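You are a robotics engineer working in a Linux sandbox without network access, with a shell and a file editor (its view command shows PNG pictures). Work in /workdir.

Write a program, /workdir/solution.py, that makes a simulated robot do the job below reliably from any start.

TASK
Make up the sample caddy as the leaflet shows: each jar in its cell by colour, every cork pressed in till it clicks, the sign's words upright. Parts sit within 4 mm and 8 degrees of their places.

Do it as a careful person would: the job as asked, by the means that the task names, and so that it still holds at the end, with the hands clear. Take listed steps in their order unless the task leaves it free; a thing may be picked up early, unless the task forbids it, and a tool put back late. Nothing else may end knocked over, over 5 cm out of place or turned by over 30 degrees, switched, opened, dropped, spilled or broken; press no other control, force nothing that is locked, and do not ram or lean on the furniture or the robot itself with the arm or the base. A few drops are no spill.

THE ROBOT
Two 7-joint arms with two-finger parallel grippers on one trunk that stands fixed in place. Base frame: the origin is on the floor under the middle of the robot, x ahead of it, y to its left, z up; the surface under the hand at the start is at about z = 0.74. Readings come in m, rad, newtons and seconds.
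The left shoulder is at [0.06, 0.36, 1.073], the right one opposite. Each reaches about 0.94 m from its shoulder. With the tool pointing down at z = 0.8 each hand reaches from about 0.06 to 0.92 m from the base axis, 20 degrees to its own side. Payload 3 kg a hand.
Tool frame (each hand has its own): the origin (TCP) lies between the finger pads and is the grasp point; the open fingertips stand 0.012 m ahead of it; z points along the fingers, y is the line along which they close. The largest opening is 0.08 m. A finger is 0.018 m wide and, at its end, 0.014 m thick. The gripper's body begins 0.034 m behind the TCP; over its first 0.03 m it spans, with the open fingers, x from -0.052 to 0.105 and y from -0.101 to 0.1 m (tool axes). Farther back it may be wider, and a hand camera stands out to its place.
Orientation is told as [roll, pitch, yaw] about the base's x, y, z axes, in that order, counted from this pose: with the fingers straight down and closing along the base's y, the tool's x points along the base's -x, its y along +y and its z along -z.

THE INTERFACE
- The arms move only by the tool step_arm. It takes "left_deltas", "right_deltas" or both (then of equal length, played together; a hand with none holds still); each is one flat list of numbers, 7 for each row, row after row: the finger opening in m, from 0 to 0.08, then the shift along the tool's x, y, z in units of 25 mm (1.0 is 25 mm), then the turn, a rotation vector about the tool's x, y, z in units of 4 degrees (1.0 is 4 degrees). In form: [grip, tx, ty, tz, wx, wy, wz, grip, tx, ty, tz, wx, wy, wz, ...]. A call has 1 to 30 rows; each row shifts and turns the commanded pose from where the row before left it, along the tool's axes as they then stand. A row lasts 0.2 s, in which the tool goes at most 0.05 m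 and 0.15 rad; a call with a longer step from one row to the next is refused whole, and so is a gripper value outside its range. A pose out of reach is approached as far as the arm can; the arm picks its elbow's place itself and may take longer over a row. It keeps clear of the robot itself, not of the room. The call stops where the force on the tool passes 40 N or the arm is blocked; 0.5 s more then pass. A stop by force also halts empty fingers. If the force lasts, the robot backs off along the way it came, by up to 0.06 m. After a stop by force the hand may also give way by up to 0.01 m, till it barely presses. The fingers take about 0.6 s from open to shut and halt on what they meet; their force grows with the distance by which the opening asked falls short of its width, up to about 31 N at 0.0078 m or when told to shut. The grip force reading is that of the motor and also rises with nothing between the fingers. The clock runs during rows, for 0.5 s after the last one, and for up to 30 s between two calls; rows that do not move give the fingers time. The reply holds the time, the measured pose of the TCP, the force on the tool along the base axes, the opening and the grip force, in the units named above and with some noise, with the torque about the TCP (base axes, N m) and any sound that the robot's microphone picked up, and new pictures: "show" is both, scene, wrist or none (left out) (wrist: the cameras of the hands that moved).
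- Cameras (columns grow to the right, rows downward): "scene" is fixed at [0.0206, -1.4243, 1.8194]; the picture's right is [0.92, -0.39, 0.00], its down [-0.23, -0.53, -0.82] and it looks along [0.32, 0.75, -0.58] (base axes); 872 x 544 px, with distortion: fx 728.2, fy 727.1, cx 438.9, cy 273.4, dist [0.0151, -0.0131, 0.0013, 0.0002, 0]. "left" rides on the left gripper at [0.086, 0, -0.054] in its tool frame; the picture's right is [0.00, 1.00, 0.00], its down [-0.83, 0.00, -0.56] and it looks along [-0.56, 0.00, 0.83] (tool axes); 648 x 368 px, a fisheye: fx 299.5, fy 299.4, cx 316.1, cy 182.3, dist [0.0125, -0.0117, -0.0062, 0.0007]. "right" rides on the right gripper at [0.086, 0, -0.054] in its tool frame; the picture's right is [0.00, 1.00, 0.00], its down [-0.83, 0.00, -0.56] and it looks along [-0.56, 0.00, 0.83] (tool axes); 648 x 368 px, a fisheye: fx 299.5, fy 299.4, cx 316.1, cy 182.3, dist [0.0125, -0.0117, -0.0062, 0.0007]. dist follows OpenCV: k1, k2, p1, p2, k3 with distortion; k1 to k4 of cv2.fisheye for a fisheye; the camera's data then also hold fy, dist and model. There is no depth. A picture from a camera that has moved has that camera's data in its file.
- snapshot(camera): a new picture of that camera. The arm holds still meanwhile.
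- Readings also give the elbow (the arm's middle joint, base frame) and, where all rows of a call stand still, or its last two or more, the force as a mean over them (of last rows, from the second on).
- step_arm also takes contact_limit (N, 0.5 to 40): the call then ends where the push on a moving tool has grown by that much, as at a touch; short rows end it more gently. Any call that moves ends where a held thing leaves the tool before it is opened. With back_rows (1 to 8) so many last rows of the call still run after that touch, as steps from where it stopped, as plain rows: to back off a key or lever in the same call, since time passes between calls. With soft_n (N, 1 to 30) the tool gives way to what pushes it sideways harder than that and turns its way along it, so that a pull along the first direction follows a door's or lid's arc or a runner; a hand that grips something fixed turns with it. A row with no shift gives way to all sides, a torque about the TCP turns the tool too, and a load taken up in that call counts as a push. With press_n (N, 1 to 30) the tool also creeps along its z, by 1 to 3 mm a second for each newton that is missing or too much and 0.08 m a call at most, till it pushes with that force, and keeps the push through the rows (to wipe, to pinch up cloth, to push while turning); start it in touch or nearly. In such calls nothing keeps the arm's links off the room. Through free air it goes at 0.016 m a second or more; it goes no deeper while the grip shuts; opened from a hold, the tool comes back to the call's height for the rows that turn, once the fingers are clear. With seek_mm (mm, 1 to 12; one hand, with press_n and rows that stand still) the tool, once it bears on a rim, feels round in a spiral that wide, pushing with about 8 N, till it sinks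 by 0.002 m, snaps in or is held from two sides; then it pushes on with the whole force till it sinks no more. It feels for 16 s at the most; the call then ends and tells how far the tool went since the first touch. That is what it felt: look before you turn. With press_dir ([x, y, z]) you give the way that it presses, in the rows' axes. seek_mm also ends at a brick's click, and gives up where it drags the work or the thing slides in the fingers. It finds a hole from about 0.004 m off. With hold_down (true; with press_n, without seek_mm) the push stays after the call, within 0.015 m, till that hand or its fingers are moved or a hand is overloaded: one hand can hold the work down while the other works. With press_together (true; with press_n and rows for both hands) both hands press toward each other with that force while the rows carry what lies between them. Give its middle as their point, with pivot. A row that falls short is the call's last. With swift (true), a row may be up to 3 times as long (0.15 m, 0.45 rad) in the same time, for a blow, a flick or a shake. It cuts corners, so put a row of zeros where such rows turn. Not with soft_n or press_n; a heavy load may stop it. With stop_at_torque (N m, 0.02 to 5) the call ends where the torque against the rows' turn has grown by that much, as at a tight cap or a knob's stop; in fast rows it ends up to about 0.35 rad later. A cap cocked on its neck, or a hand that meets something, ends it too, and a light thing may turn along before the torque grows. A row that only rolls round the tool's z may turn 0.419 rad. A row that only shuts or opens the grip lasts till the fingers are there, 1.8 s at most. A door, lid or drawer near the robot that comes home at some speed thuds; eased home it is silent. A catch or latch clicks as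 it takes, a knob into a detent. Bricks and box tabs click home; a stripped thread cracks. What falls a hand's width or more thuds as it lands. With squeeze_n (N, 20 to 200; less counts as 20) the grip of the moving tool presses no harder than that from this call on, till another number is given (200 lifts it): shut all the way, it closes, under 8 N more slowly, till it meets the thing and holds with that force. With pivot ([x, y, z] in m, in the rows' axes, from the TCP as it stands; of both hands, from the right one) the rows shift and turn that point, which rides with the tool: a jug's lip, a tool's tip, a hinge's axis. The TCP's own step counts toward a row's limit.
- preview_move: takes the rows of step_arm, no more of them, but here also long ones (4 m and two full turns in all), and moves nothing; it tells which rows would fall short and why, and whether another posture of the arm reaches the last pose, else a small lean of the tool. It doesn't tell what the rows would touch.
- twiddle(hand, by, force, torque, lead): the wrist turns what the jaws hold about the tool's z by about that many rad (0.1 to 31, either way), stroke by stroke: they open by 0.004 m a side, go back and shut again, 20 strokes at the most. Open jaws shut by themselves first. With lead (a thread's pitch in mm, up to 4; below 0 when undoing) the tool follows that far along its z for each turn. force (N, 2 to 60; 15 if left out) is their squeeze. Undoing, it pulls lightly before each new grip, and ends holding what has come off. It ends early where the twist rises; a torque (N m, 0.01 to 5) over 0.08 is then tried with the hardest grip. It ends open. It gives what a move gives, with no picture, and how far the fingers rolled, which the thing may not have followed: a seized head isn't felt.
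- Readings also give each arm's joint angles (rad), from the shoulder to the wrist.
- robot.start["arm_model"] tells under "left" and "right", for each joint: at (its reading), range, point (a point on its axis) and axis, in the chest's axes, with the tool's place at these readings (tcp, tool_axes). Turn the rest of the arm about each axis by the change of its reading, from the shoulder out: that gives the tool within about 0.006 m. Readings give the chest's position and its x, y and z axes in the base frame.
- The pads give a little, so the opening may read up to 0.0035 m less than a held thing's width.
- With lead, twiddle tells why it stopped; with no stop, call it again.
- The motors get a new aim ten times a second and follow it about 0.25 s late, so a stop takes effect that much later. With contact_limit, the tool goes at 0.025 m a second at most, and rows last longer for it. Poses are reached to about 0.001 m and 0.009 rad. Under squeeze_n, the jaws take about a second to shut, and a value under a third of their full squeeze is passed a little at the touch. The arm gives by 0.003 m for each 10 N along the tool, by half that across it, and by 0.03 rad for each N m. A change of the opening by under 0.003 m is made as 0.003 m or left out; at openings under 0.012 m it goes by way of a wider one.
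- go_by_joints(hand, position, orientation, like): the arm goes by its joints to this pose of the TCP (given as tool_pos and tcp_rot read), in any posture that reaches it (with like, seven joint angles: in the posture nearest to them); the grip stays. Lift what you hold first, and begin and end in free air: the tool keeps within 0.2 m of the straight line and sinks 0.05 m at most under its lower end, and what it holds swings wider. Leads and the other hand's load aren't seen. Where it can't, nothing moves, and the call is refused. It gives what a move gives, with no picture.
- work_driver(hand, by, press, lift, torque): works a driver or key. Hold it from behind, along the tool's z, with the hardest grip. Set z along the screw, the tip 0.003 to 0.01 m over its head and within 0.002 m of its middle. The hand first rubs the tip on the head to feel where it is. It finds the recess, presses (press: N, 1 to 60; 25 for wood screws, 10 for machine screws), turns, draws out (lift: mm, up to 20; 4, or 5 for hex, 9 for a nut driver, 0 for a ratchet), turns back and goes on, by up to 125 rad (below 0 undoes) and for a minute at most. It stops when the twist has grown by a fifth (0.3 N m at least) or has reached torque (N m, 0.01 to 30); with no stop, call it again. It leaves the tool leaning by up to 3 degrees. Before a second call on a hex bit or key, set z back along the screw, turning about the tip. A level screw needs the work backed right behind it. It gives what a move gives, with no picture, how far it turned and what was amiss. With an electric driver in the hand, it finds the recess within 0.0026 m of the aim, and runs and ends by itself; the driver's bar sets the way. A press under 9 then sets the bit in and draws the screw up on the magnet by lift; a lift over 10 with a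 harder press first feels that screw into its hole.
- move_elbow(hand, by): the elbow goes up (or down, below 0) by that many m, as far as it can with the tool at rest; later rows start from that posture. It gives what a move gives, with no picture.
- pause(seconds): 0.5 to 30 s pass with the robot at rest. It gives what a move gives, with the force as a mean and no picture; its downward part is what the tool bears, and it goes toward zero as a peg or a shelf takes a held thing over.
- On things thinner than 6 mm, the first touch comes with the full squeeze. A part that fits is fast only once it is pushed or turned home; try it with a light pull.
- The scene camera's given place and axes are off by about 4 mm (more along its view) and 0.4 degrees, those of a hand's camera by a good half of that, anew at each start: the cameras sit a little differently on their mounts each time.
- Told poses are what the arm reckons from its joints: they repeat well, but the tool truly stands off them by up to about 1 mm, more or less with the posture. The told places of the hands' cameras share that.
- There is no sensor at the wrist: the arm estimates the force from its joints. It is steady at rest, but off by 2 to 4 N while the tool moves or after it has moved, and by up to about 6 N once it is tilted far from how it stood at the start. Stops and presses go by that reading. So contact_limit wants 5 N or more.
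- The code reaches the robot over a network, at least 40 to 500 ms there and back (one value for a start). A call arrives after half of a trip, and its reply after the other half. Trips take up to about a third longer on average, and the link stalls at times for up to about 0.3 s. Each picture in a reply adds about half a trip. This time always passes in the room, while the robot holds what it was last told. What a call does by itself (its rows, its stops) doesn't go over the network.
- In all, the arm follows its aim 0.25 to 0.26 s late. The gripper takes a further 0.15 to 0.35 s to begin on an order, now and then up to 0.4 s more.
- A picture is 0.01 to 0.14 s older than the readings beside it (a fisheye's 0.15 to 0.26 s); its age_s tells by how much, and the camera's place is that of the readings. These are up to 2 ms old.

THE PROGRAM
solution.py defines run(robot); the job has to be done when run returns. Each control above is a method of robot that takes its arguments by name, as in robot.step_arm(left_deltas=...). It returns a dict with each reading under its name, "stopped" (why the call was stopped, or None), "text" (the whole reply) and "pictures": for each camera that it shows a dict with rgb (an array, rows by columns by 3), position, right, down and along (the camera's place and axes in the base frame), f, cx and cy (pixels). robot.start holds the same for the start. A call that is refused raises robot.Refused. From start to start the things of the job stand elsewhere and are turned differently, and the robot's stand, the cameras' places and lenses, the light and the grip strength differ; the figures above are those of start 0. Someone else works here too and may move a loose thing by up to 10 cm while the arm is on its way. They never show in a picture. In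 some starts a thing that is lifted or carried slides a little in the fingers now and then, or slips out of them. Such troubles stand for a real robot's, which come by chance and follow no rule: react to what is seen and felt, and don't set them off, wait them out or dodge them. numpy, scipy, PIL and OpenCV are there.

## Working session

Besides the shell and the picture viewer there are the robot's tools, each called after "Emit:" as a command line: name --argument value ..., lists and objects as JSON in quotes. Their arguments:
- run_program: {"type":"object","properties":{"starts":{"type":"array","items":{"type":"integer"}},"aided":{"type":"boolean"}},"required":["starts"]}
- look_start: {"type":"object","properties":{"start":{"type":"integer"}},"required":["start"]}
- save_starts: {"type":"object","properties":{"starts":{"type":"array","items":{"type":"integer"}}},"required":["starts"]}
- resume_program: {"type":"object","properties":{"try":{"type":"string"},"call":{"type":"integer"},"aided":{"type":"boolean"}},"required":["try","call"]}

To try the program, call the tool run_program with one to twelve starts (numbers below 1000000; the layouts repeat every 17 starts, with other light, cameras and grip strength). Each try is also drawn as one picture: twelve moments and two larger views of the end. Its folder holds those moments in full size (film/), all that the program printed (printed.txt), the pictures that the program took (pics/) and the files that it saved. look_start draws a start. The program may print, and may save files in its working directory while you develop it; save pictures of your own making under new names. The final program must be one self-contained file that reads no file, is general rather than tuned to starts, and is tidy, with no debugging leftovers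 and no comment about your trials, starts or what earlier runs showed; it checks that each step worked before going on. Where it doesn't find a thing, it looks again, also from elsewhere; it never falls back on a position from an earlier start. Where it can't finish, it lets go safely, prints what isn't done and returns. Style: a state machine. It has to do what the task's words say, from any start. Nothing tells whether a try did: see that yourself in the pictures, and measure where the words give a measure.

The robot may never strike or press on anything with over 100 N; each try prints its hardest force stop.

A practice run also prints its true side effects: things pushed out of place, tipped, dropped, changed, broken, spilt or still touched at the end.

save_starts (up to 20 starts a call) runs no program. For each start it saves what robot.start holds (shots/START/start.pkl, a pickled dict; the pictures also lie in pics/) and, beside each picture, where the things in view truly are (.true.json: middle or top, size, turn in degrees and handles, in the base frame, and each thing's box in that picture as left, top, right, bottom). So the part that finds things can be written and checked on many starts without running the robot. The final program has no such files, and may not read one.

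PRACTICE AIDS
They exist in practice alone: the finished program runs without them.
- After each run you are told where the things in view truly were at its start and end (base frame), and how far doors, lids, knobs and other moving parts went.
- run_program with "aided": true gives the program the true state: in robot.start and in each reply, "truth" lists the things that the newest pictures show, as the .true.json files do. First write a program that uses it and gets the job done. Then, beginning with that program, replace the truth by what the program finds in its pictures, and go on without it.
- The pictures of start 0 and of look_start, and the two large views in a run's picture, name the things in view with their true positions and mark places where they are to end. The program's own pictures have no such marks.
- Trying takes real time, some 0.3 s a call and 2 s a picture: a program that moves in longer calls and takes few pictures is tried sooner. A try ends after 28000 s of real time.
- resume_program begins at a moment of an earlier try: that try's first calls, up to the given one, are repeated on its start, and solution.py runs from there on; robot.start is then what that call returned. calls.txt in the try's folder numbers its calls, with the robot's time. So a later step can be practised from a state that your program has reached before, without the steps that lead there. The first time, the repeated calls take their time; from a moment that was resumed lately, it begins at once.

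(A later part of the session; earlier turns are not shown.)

```bash
cd /workdir; for r in runs/036_*; do echo "$r: [$(cat $r/printed.txt)]"; done; python3 - <<'E'
from PIL import Image
import glob
rs=sorted(glob.glob('/workdir/runs/036_*'))
print(sorted(glob.glob(rs[0]+'/film/*')))
print(Image.open(rs[0]+'/film.png').size)
E
```

```text
runs/036_start221: []
runs/036_start222: []
runs/036_start223: []
runs/036_start224: []
runs/036_start225: []
runs/036_start248: []
['/workdir/runs/036_start221/film/00_0s.png', '/workdir/runs/036_start221/film/01_49s.png', '/workdir/runs/036_start221/film/02_98s.png', '/workdir/runs/036_start221/film/03_122s.png', '/workdir/runs/036_start221/film/04_176s.png', '/workdir/runs/036_start221/film/05_249s.png', '/workdir/runs/036_start221/film/06_348s.png', '/workdir/runs/036_start221/film/07_484s.png', '/workdir/runs/036_start221/film/08_664s.png', '/workdir/runs/036_start221/film/09_780s.png', '/workdir/runs/036_start221/film/10_928s.png', '/workdir/runs/036_start221/film/11_1032s.png']
(1280, 1000)
```

```bash
cd /workdir; for r in runs/036_*; do echo "$r $(stat -c '%w | %y' $r/solution.py) | $(stat -c %y $r/film.png)"; done; python3 - <<'E'
from PIL import Image,ImageDraw
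import glob
rs=sorted(glob.glob('/workdir/runs/036_*'))
M=Image.new('RGB',(1800,2*520))
for i,r in enumerate(rs):
    fs=sorted(glob.glob(r+'/pics/*.png'))
    print(r,[f.split('/')[-1] for f in fs[-5:]])
E
```

```text
runs/036_start221 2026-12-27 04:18:02.964881965 +0000 | 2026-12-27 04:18:02.971323749 +0000 | 1970-01-01 00:00:00.000000000 +0000
runs/036_start222 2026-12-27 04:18:01.256881893 +0000 | 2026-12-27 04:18:01.263441548 +0000 | 1970-01-01 00:00:00.000000000 +0000
runs/036_start223 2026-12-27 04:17:24.232880332 +0000 | 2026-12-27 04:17:24.238699916 +0000 | 1970-01-01 00:00:00.000000000 +0000
runs/036_start224 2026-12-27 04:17:21.988880237 +0000 | 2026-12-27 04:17:21.993553970 +0000 | 1970-01-01 00:00:00.000000000 +0000
runs/036_start225 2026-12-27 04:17:22.620880264 +0000 | 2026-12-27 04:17:22.627742043 +0000 | 1970-01-01 00:00:00.000000000 +0000
runs/036_start248 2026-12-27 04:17:22.924880277 +0000 | 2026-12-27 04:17:22.932069401 +0000 | 1970-01-01 00:00:00.000000000 +0000
/workdir/runs/036_start221 ['408_right.png', '421_left.png', '423_right.png', '424_right.png', '432_right.png']
/workdir/runs/036_start222 ['393_right.png', '400_right.png', '402_left.png', '403_right.png', '416_left.png']
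/workdir/runs/036_start223 ['356_right.png', '365_right.png', '367_left.png', '368_right.png', '380_left.png']
/workdir/runs/036_start224 ['391_right.png', '403_left.png', '405_right.png', '407_right.png', '413_right.png']
/workdir/runs/036_start225 ['427_right.png', '440_left.png', '442_right.png', '443_right.png', '449_right.png']
/workdir/runs/036_start248 ['426_right.png', '439_left.png', '441_right.png', '442_right.png', '450_right.png']
```

View /workdir/runs/036_start225/film.png

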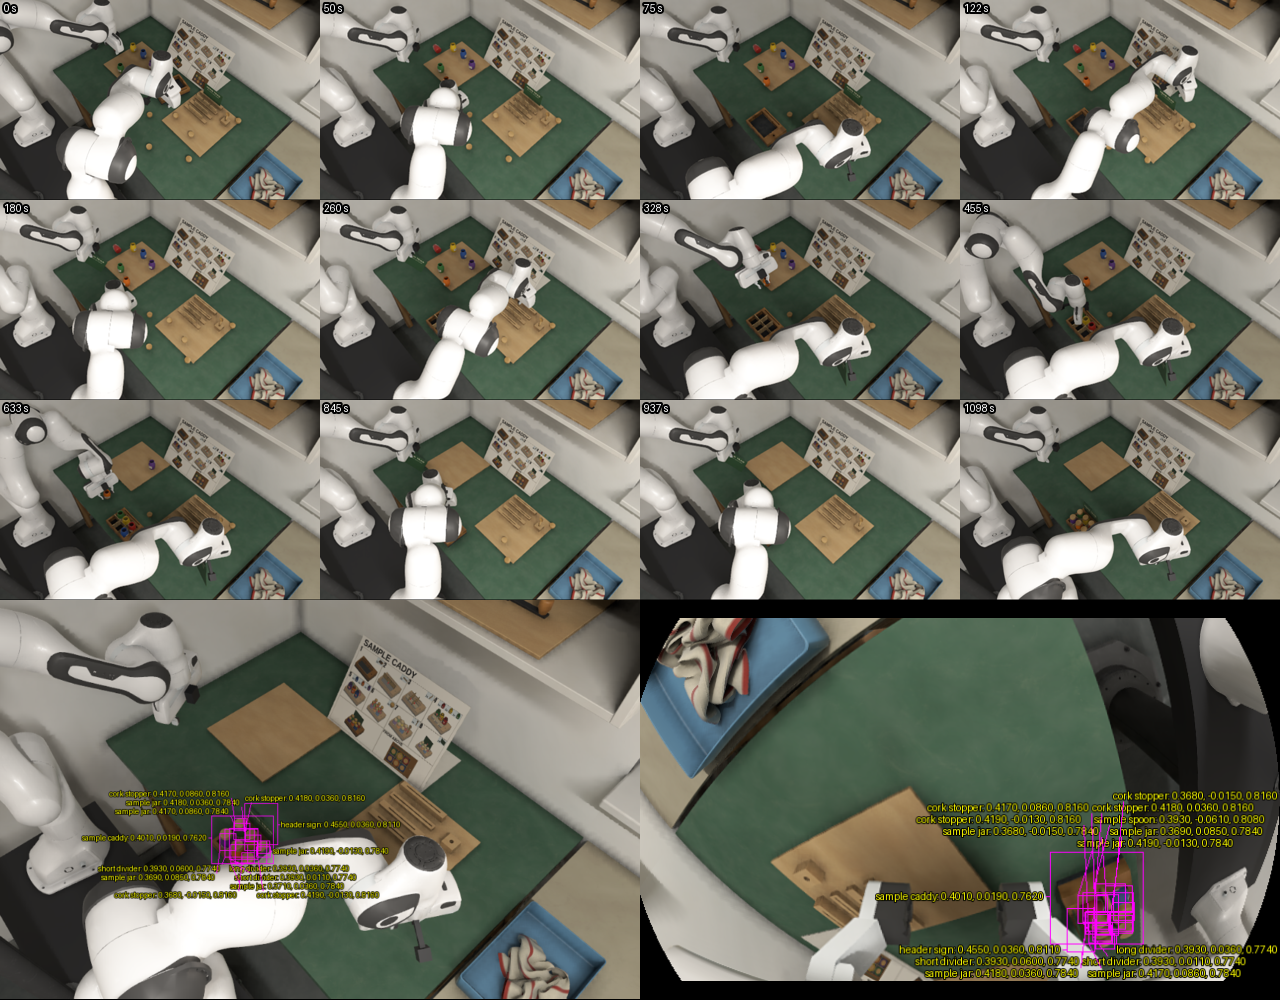

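```bash
cd /workdir; python3 - <<'E'
from PIL import Image,ImageDraw
import glob
rs=sorted(glob.glob('/workdir/runs/036_*'))
M=Image.new('RGB',(3*648,4*368))
for i,r in enumerate(rs):
    fs=sorted(glob.glob(r+'/pics/*.png'))
    for k,f in enumerate((fs[-2],fs[-1])):
        im=Image.open(f).convert('RGB'); ImageDraw.Draw(im).text((5,5),r[-3:]+' '+f.split('/')[-1],fill='yellow')
        M.paste(im,((i%3)*648,((i//3)*2+k)*368))
M.save('/workdir/v/end036.png')
E
grep -n "^CELLS" -A3 solution.py
```

```text
295:CELLS = {"red": (0, 0), "yellow": (1, 0), "green": (2, 0),
296-         "blue": (0, 1), "orange": (1, 1), "purple": (2, 1)}
297-
298-LEAFLET_LEAN = 28
```

View /workdir/v/end036.png

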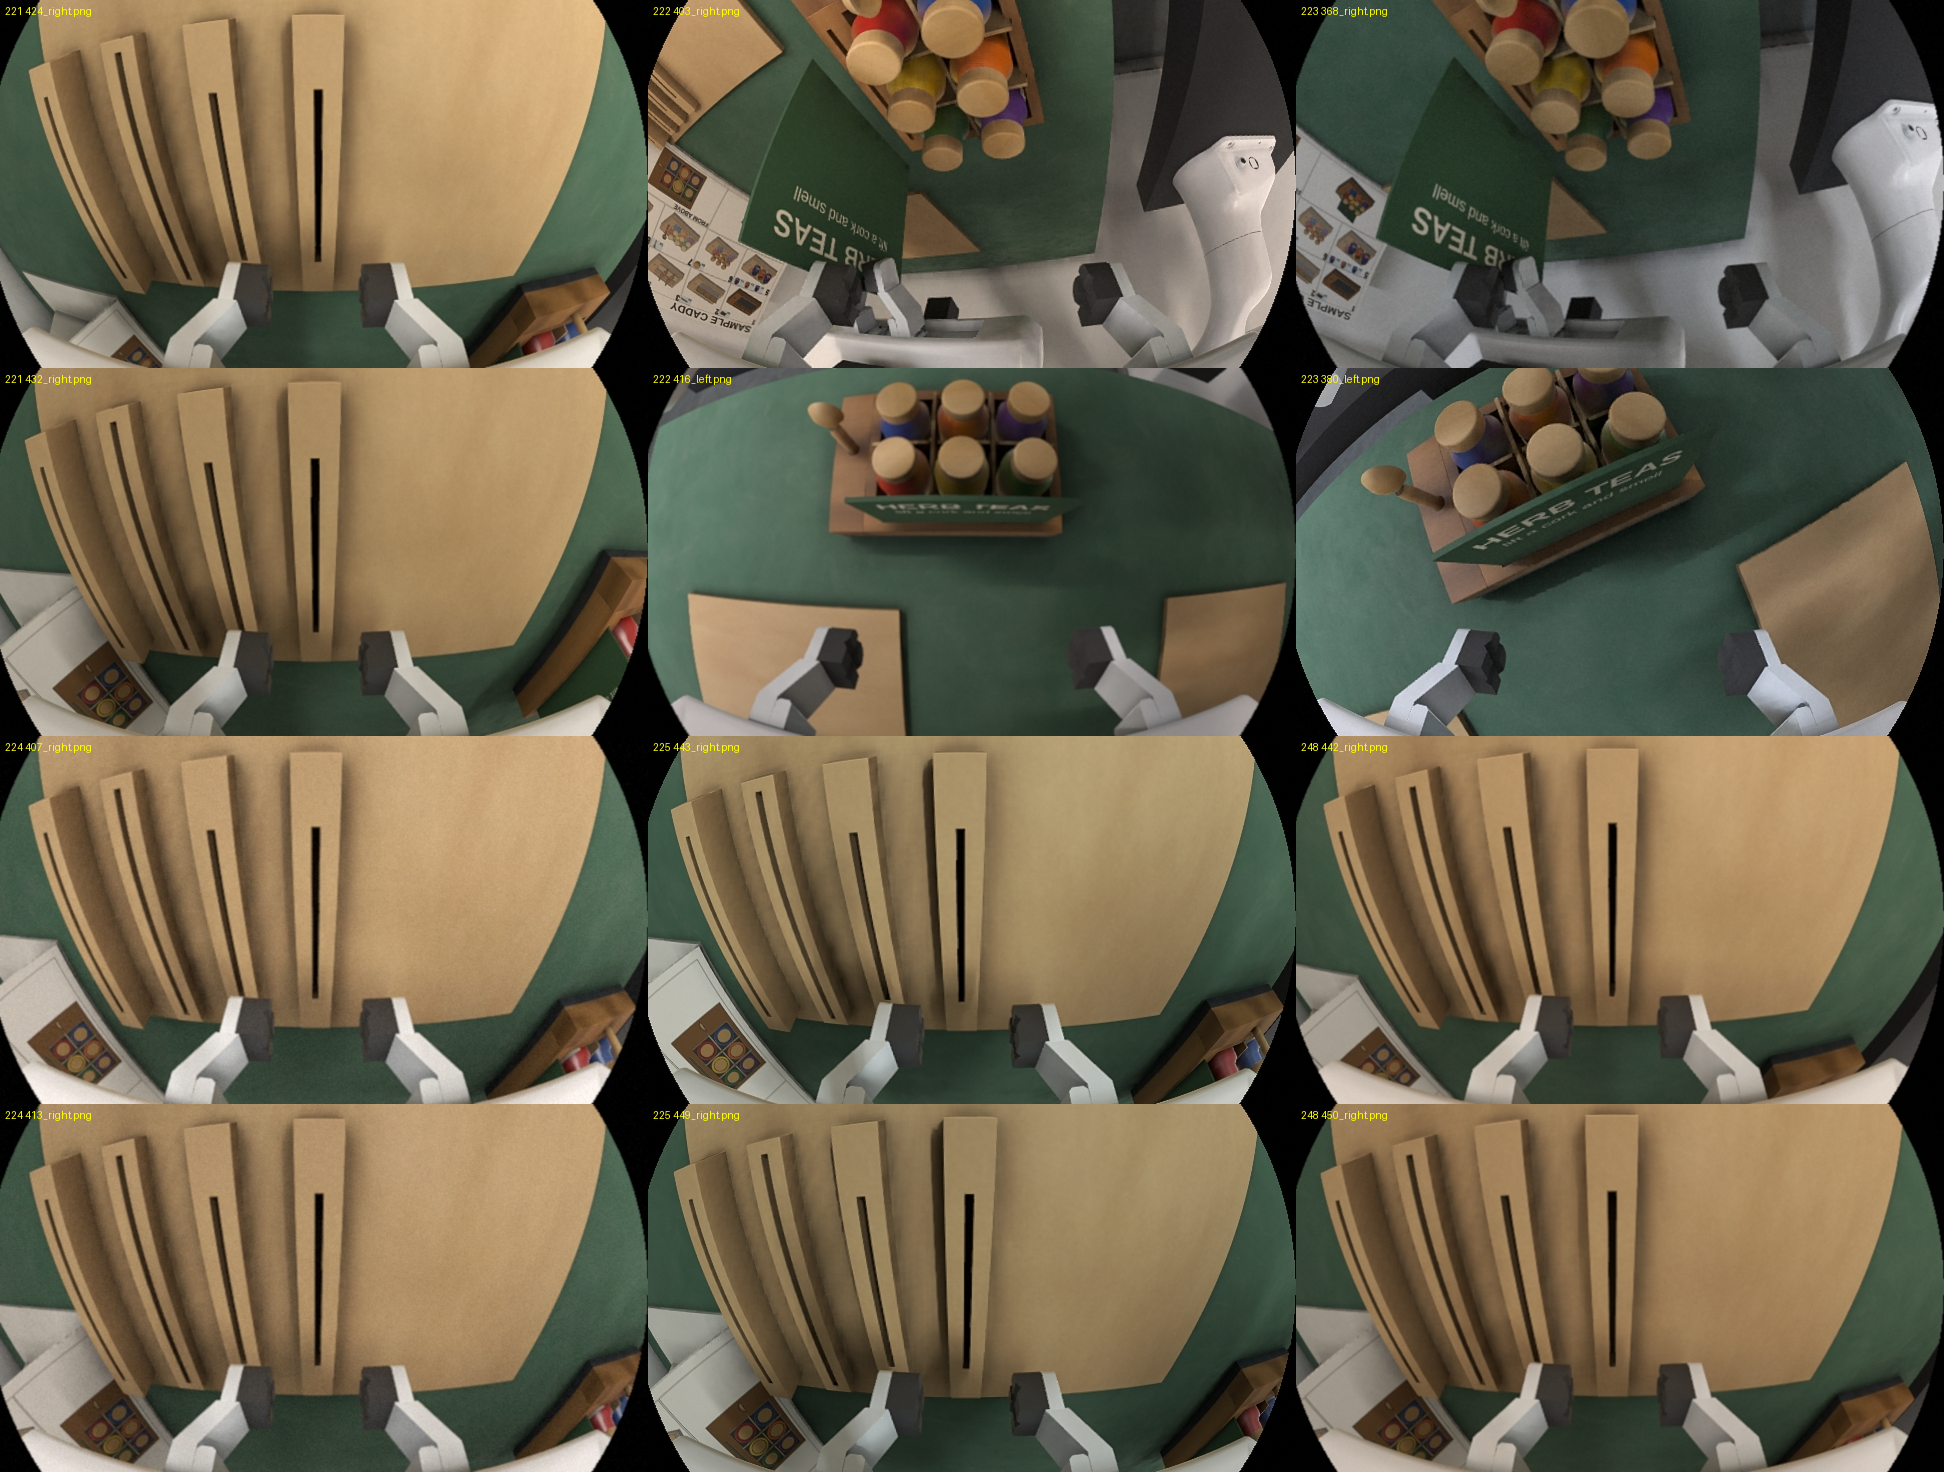

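```bash
cd /workdir; python3 - <<'E'
from PIL import Image,ImageDraw
import glob
rs=['036_start221','036_start224','036_start225','036_start248','035_start230','035_start219','035_start220']
M=Image.new('RGB',(3*648,3*368))
for i,r in enumerate(rs):
    f=sorted(glob.glob('/workdir/runs/'+r+'/pics/*left.png'))[-1]
    im=Image.open(f).convert('RGB'); ImageDraw.Draw(im).text((5,5),r[-3:]+' '+f.split('/')[-1],fill='yellow')
    M.paste(im,((i%3)*648,(i//3)*368))
M.save('/workdir/v/end036b.png')
E
grep -il "stop\|slip\|thud" runs/036_*/calls.txt runs/035_*/calls.txt; grep -v "step_arm$" runs/036_start225/calls.txt | head
```

```text
117 337.9 s go_by_joints
118 339.7 s go_by_joints
194 551.0 s go_by_joints
```

View /workdir/v/end036b.png

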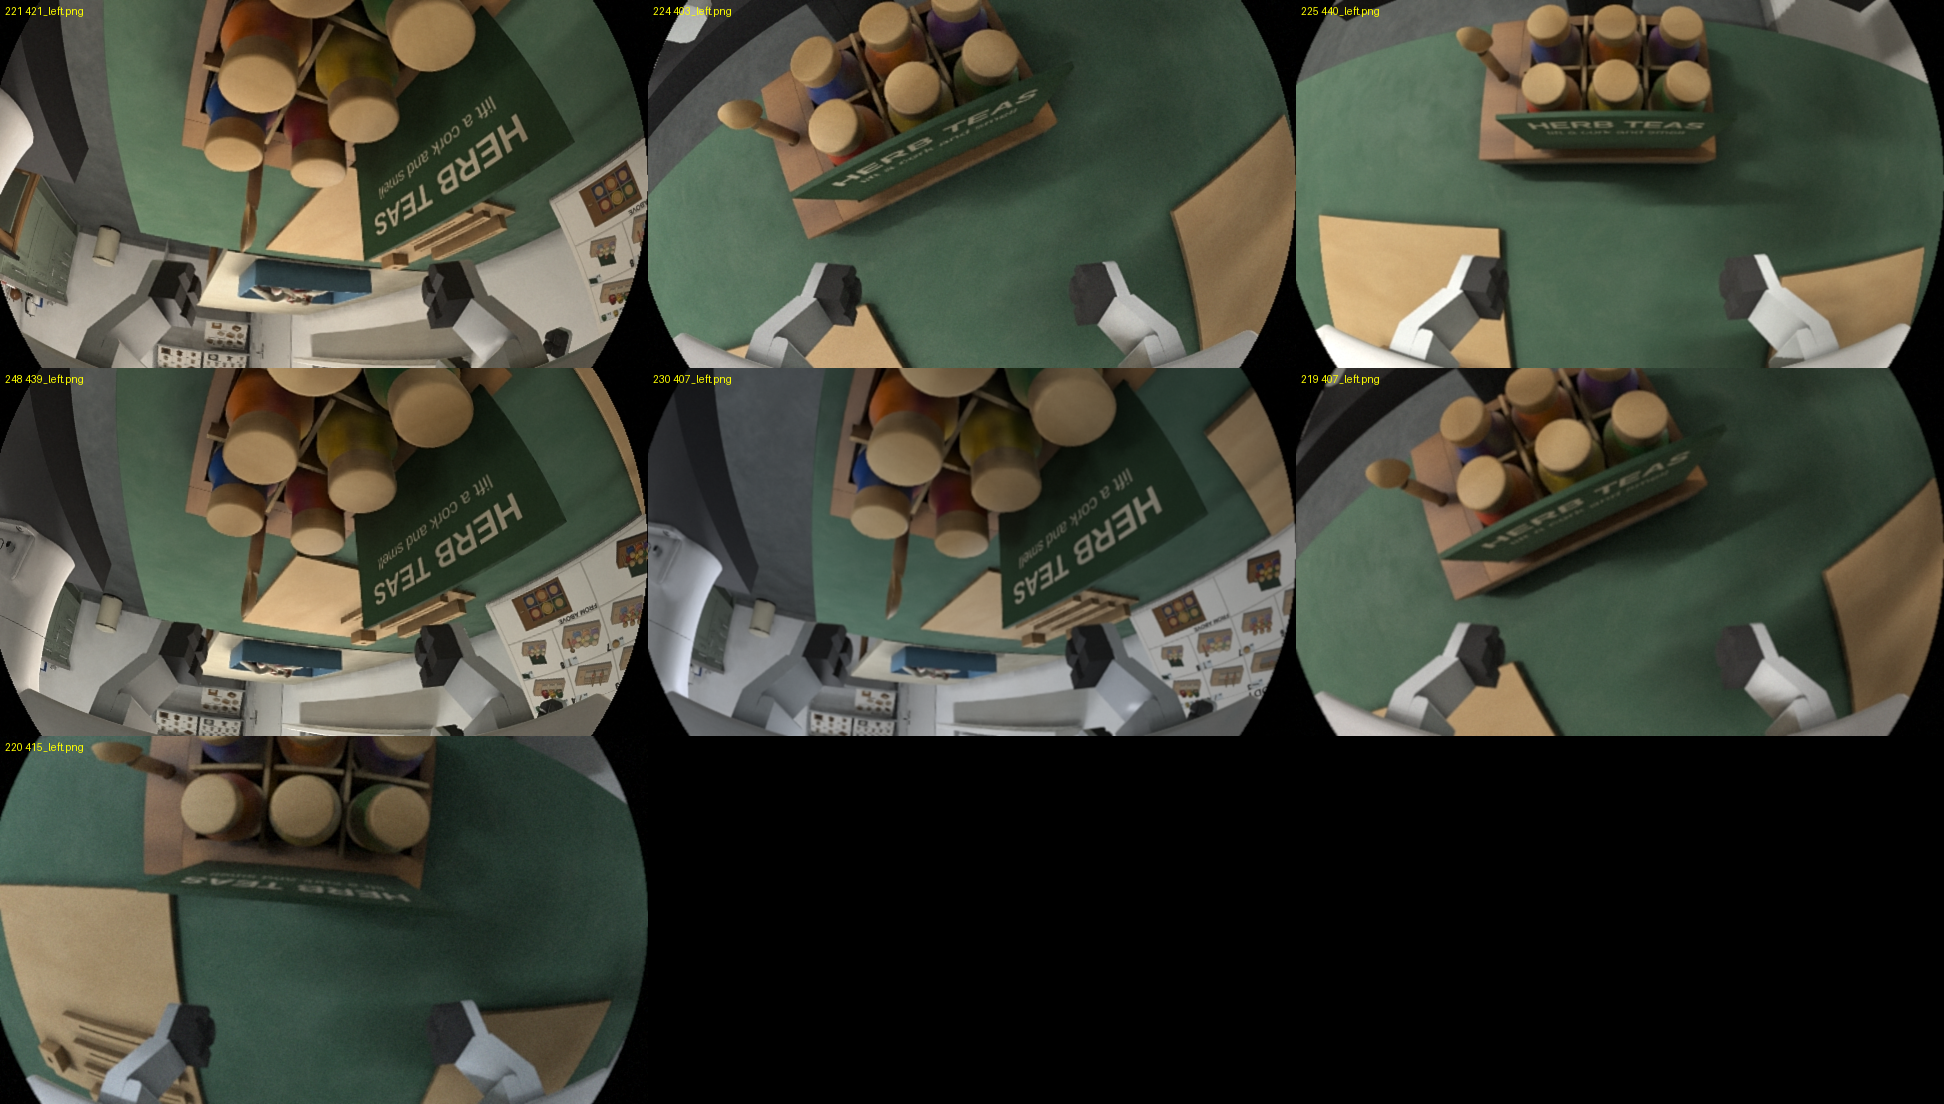

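Emit:
run_program --starts '[231,226]'

```text
start 231: the program ran to its end; ended at 865 s after 378 calls; force stops 1, the hardest at 40 N; side effects: none; picture: runs/037_start231/film.png
truly, at the start (base frame, m): sample caddy middle [0.721, 0.005, 0.762], turned -98.0 degrees; long divider middle [0.791, -0.222, 0.768], turned -90.0 degrees; short divider middle [0.746, -0.222, 0.768], turned -90.0 degrees; short divider middle [0.701, -0.222, 0.768], turned -90.0 degrees; sample jar middle [0.58, 0.273, 0.778], turned -90.0 degrees; sample jar middle [0.771, 0.376, 0.778], turned 26.0 degrees; sample jar middle [0.587, 0.384, 0.778], turned -150.0 degrees; sample jar middle [0.777, 0.238, 0.778], turned 67.0 degrees; sample jar middle [0.609, 0.204, 0.778], turned 20.0 degrees; sample jar middle [0.751, 0.308, 0.778], turned -90.0 degrees; sample spoon middle [0.786, -0.372, 0.802], turned -90.0 degrees; header sign middle [0.836, -0.222, 0.805], turned -90.0 degrees; cork stopper middle [0.925, -0.236, 0.751], turned -51.0 degrees; cork stopper middle [0.774, -0.437, 0.755], turned -140.0 degrees; cork stopper middle [0.907, -0.325, 0.751], turned 38.0 degrees; cork stopper middle [0.729, -0.336, 0.759], turned -3.0 degrees
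truly, at the end (base frame, m): sample caddy middle [0.399, 0.019, 0.762], turned -90.0 degrees; long divider middle [0.391, 0.034, 0.774], turned -90.0 degrees; short divider middle [0.391, 0.01, 0.774], turned -180.0 degrees; short divider middle [0.391, 0.059, 0.774], turned -180.0 degrees; sample jar middle [0.416, 0.083, 0.784], turned -70.0 degrees; sample jar middle [0.417, 0.034, 0.784], turned 26.0 degrees; sample jar middle [0.416, -0.013, 0.784], turned -149.0 degrees; sample jar middle [0.366, 0.085, 0.784], turned 67.0 degrees; sample jar middle [0.368, 0.034, 0.784], turned 20.0 degrees; sample jar middle [0.368, -0.014, 0.784], turned -90.0 degrees; sample spoon middle [0.391, -0.061, 0.808], turned -90.0 degrees; header sign middle [0.454, 0.035, 0.811], turned -90.0 degrees; cork stopper middle [0.366, 0.085, 0.816], turned -9.0 degrees; cork stopper middle [0.368, 0.034, 0.816], turned -118.0 degrees; cork stopper middle [0.417, 0.034, 0.816], turned -12.0 degrees; cork stopper middle [0.368, -0.014, 0.816], turned 28.0 degrees

start 226: the program ran to its end; ended at 914 s after 347 calls; force stops 0; side effects: none; picture: runs/037_start226/film.png
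truly, at the start (base frame, m): sample caddy middle [0.714, 0.015, 0.762], turned -33.0 degrees; long divider middle [0.791, -0.222, 0.768], turned -90.0 degrees; short divider middle [0.746, -0.222, 0.768], turned -90.0 degrees; short divider middle [0.701, -0.222, 0.768], turned -90.0 degrees; sample jar middle [0.598, 0.286, 0.778], turned -26.0 degrees; sample jar middle [0.741, 0.454, 0.778], turned 84.0 degrees; sample jar middle [0.624, 0.45, 0.778], turned 85.0 degrees; sample jar middle [0.8, 0.214, 0.778], turned -100.0 degrees; sample jar middle [0.625, 0.164, 0.778], turned 96.0 degrees; sample jar middle [0.801, 0.28, 0.778], turned 12.0 degrees; sample spoon middle [0.786, -0.372, 0.802], turned -90.0 degrees; header sign middle [0.836, -0.222, 0.805], turned -90.0 degrees; cork stopper middle [0.608, -0.293, 0.759], turned -142.0 degrees; cork stopper middle [0.626, -0.139, 0.759], turned -7.0 degrees; cork stopper middle [0.884, -0.381, 0.756], turned -93.0 degrees; cork stopper middle [0.512, -0.176, 0.751], turned 86.0 degrees
truly, at the end (base frame, m): sample caddy middle [0.4, 0.018, 0.762], turned -90.0 degrees; long divider middle [0.393, 0.034, 0.774], turned -90.0 degrees; short divider middle [0.393, 0.009, 0.774], turned 180.0 degrees; short divider middle [0.393, 0.059, 0.774], turned 180.0 degrees; sample jar middle [0.418, 0.084, 0.784], turned -26.0 degrees; sample jar middle [0.418, 0.034, 0.784], turned 76.0 degrees; sample jar middle [0.418, -0.014, 0.784], turned 84.0 degrees; sample jar middle [0.368, 0.084, 0.784], turned -101.0 degrees; sample jar middle [0.367, 0.036, 0.784], turned 89.0 degrees; sample jar middle [0.368, -0.014, 0.784], turned 12.0 degrees; sample spoon middle [0.392, -0.062, 0.808], turned -91.0 degrees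; header sign middle [0.455, 0.034, 0.811], turned -90.0 degrees; cork stopper middle [0.367, 0.036, 0.816], turned -141.0 degrees; cork stopper middle [0.368, -0.014, 0.816], turned -8.0 degrees; cork stopper middle [0.368, 0.084, 0.816], turned -100.0 degrees; cork stopper middle [0.418, -0.014, 0.816], turned 115.0 degrees
```

```bash
cd /workdir; cmp solution.py /tmp/final_c.py && echo same; for r in runs/037_*; do echo "$r: [$(cat $r/printed.txt)]"; done; python3 - <<'E'
from PIL import Image,ImageDraw
import glob
M=Image.new('RGB',(2*648,368))
for i,r in enumerate(['037_start231','037_start226']):
    f=sorted(glob.glob('/workdir/runs/'+r+'/pics/*left.png'))[-1]
    im=Image.open(f).convert('RGB'); ImageDraw.Draw(im).text((5,5),r[-3:],fill='yellow'); M.paste(im,(i*648,0))
M.save('/workdir/v/end037.png')
E
```

```text
same
runs/037_start226: []
runs/037_start231: []
```

View /workdir/v/end037.png

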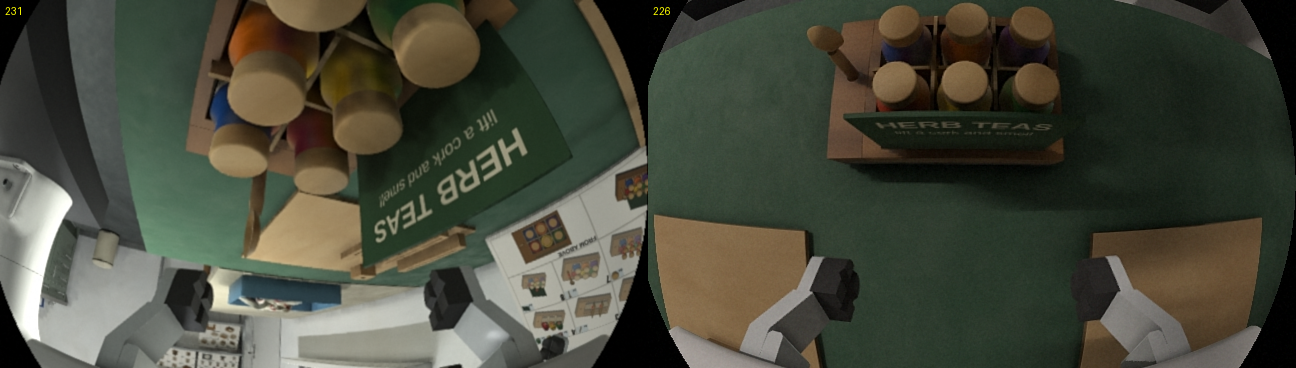

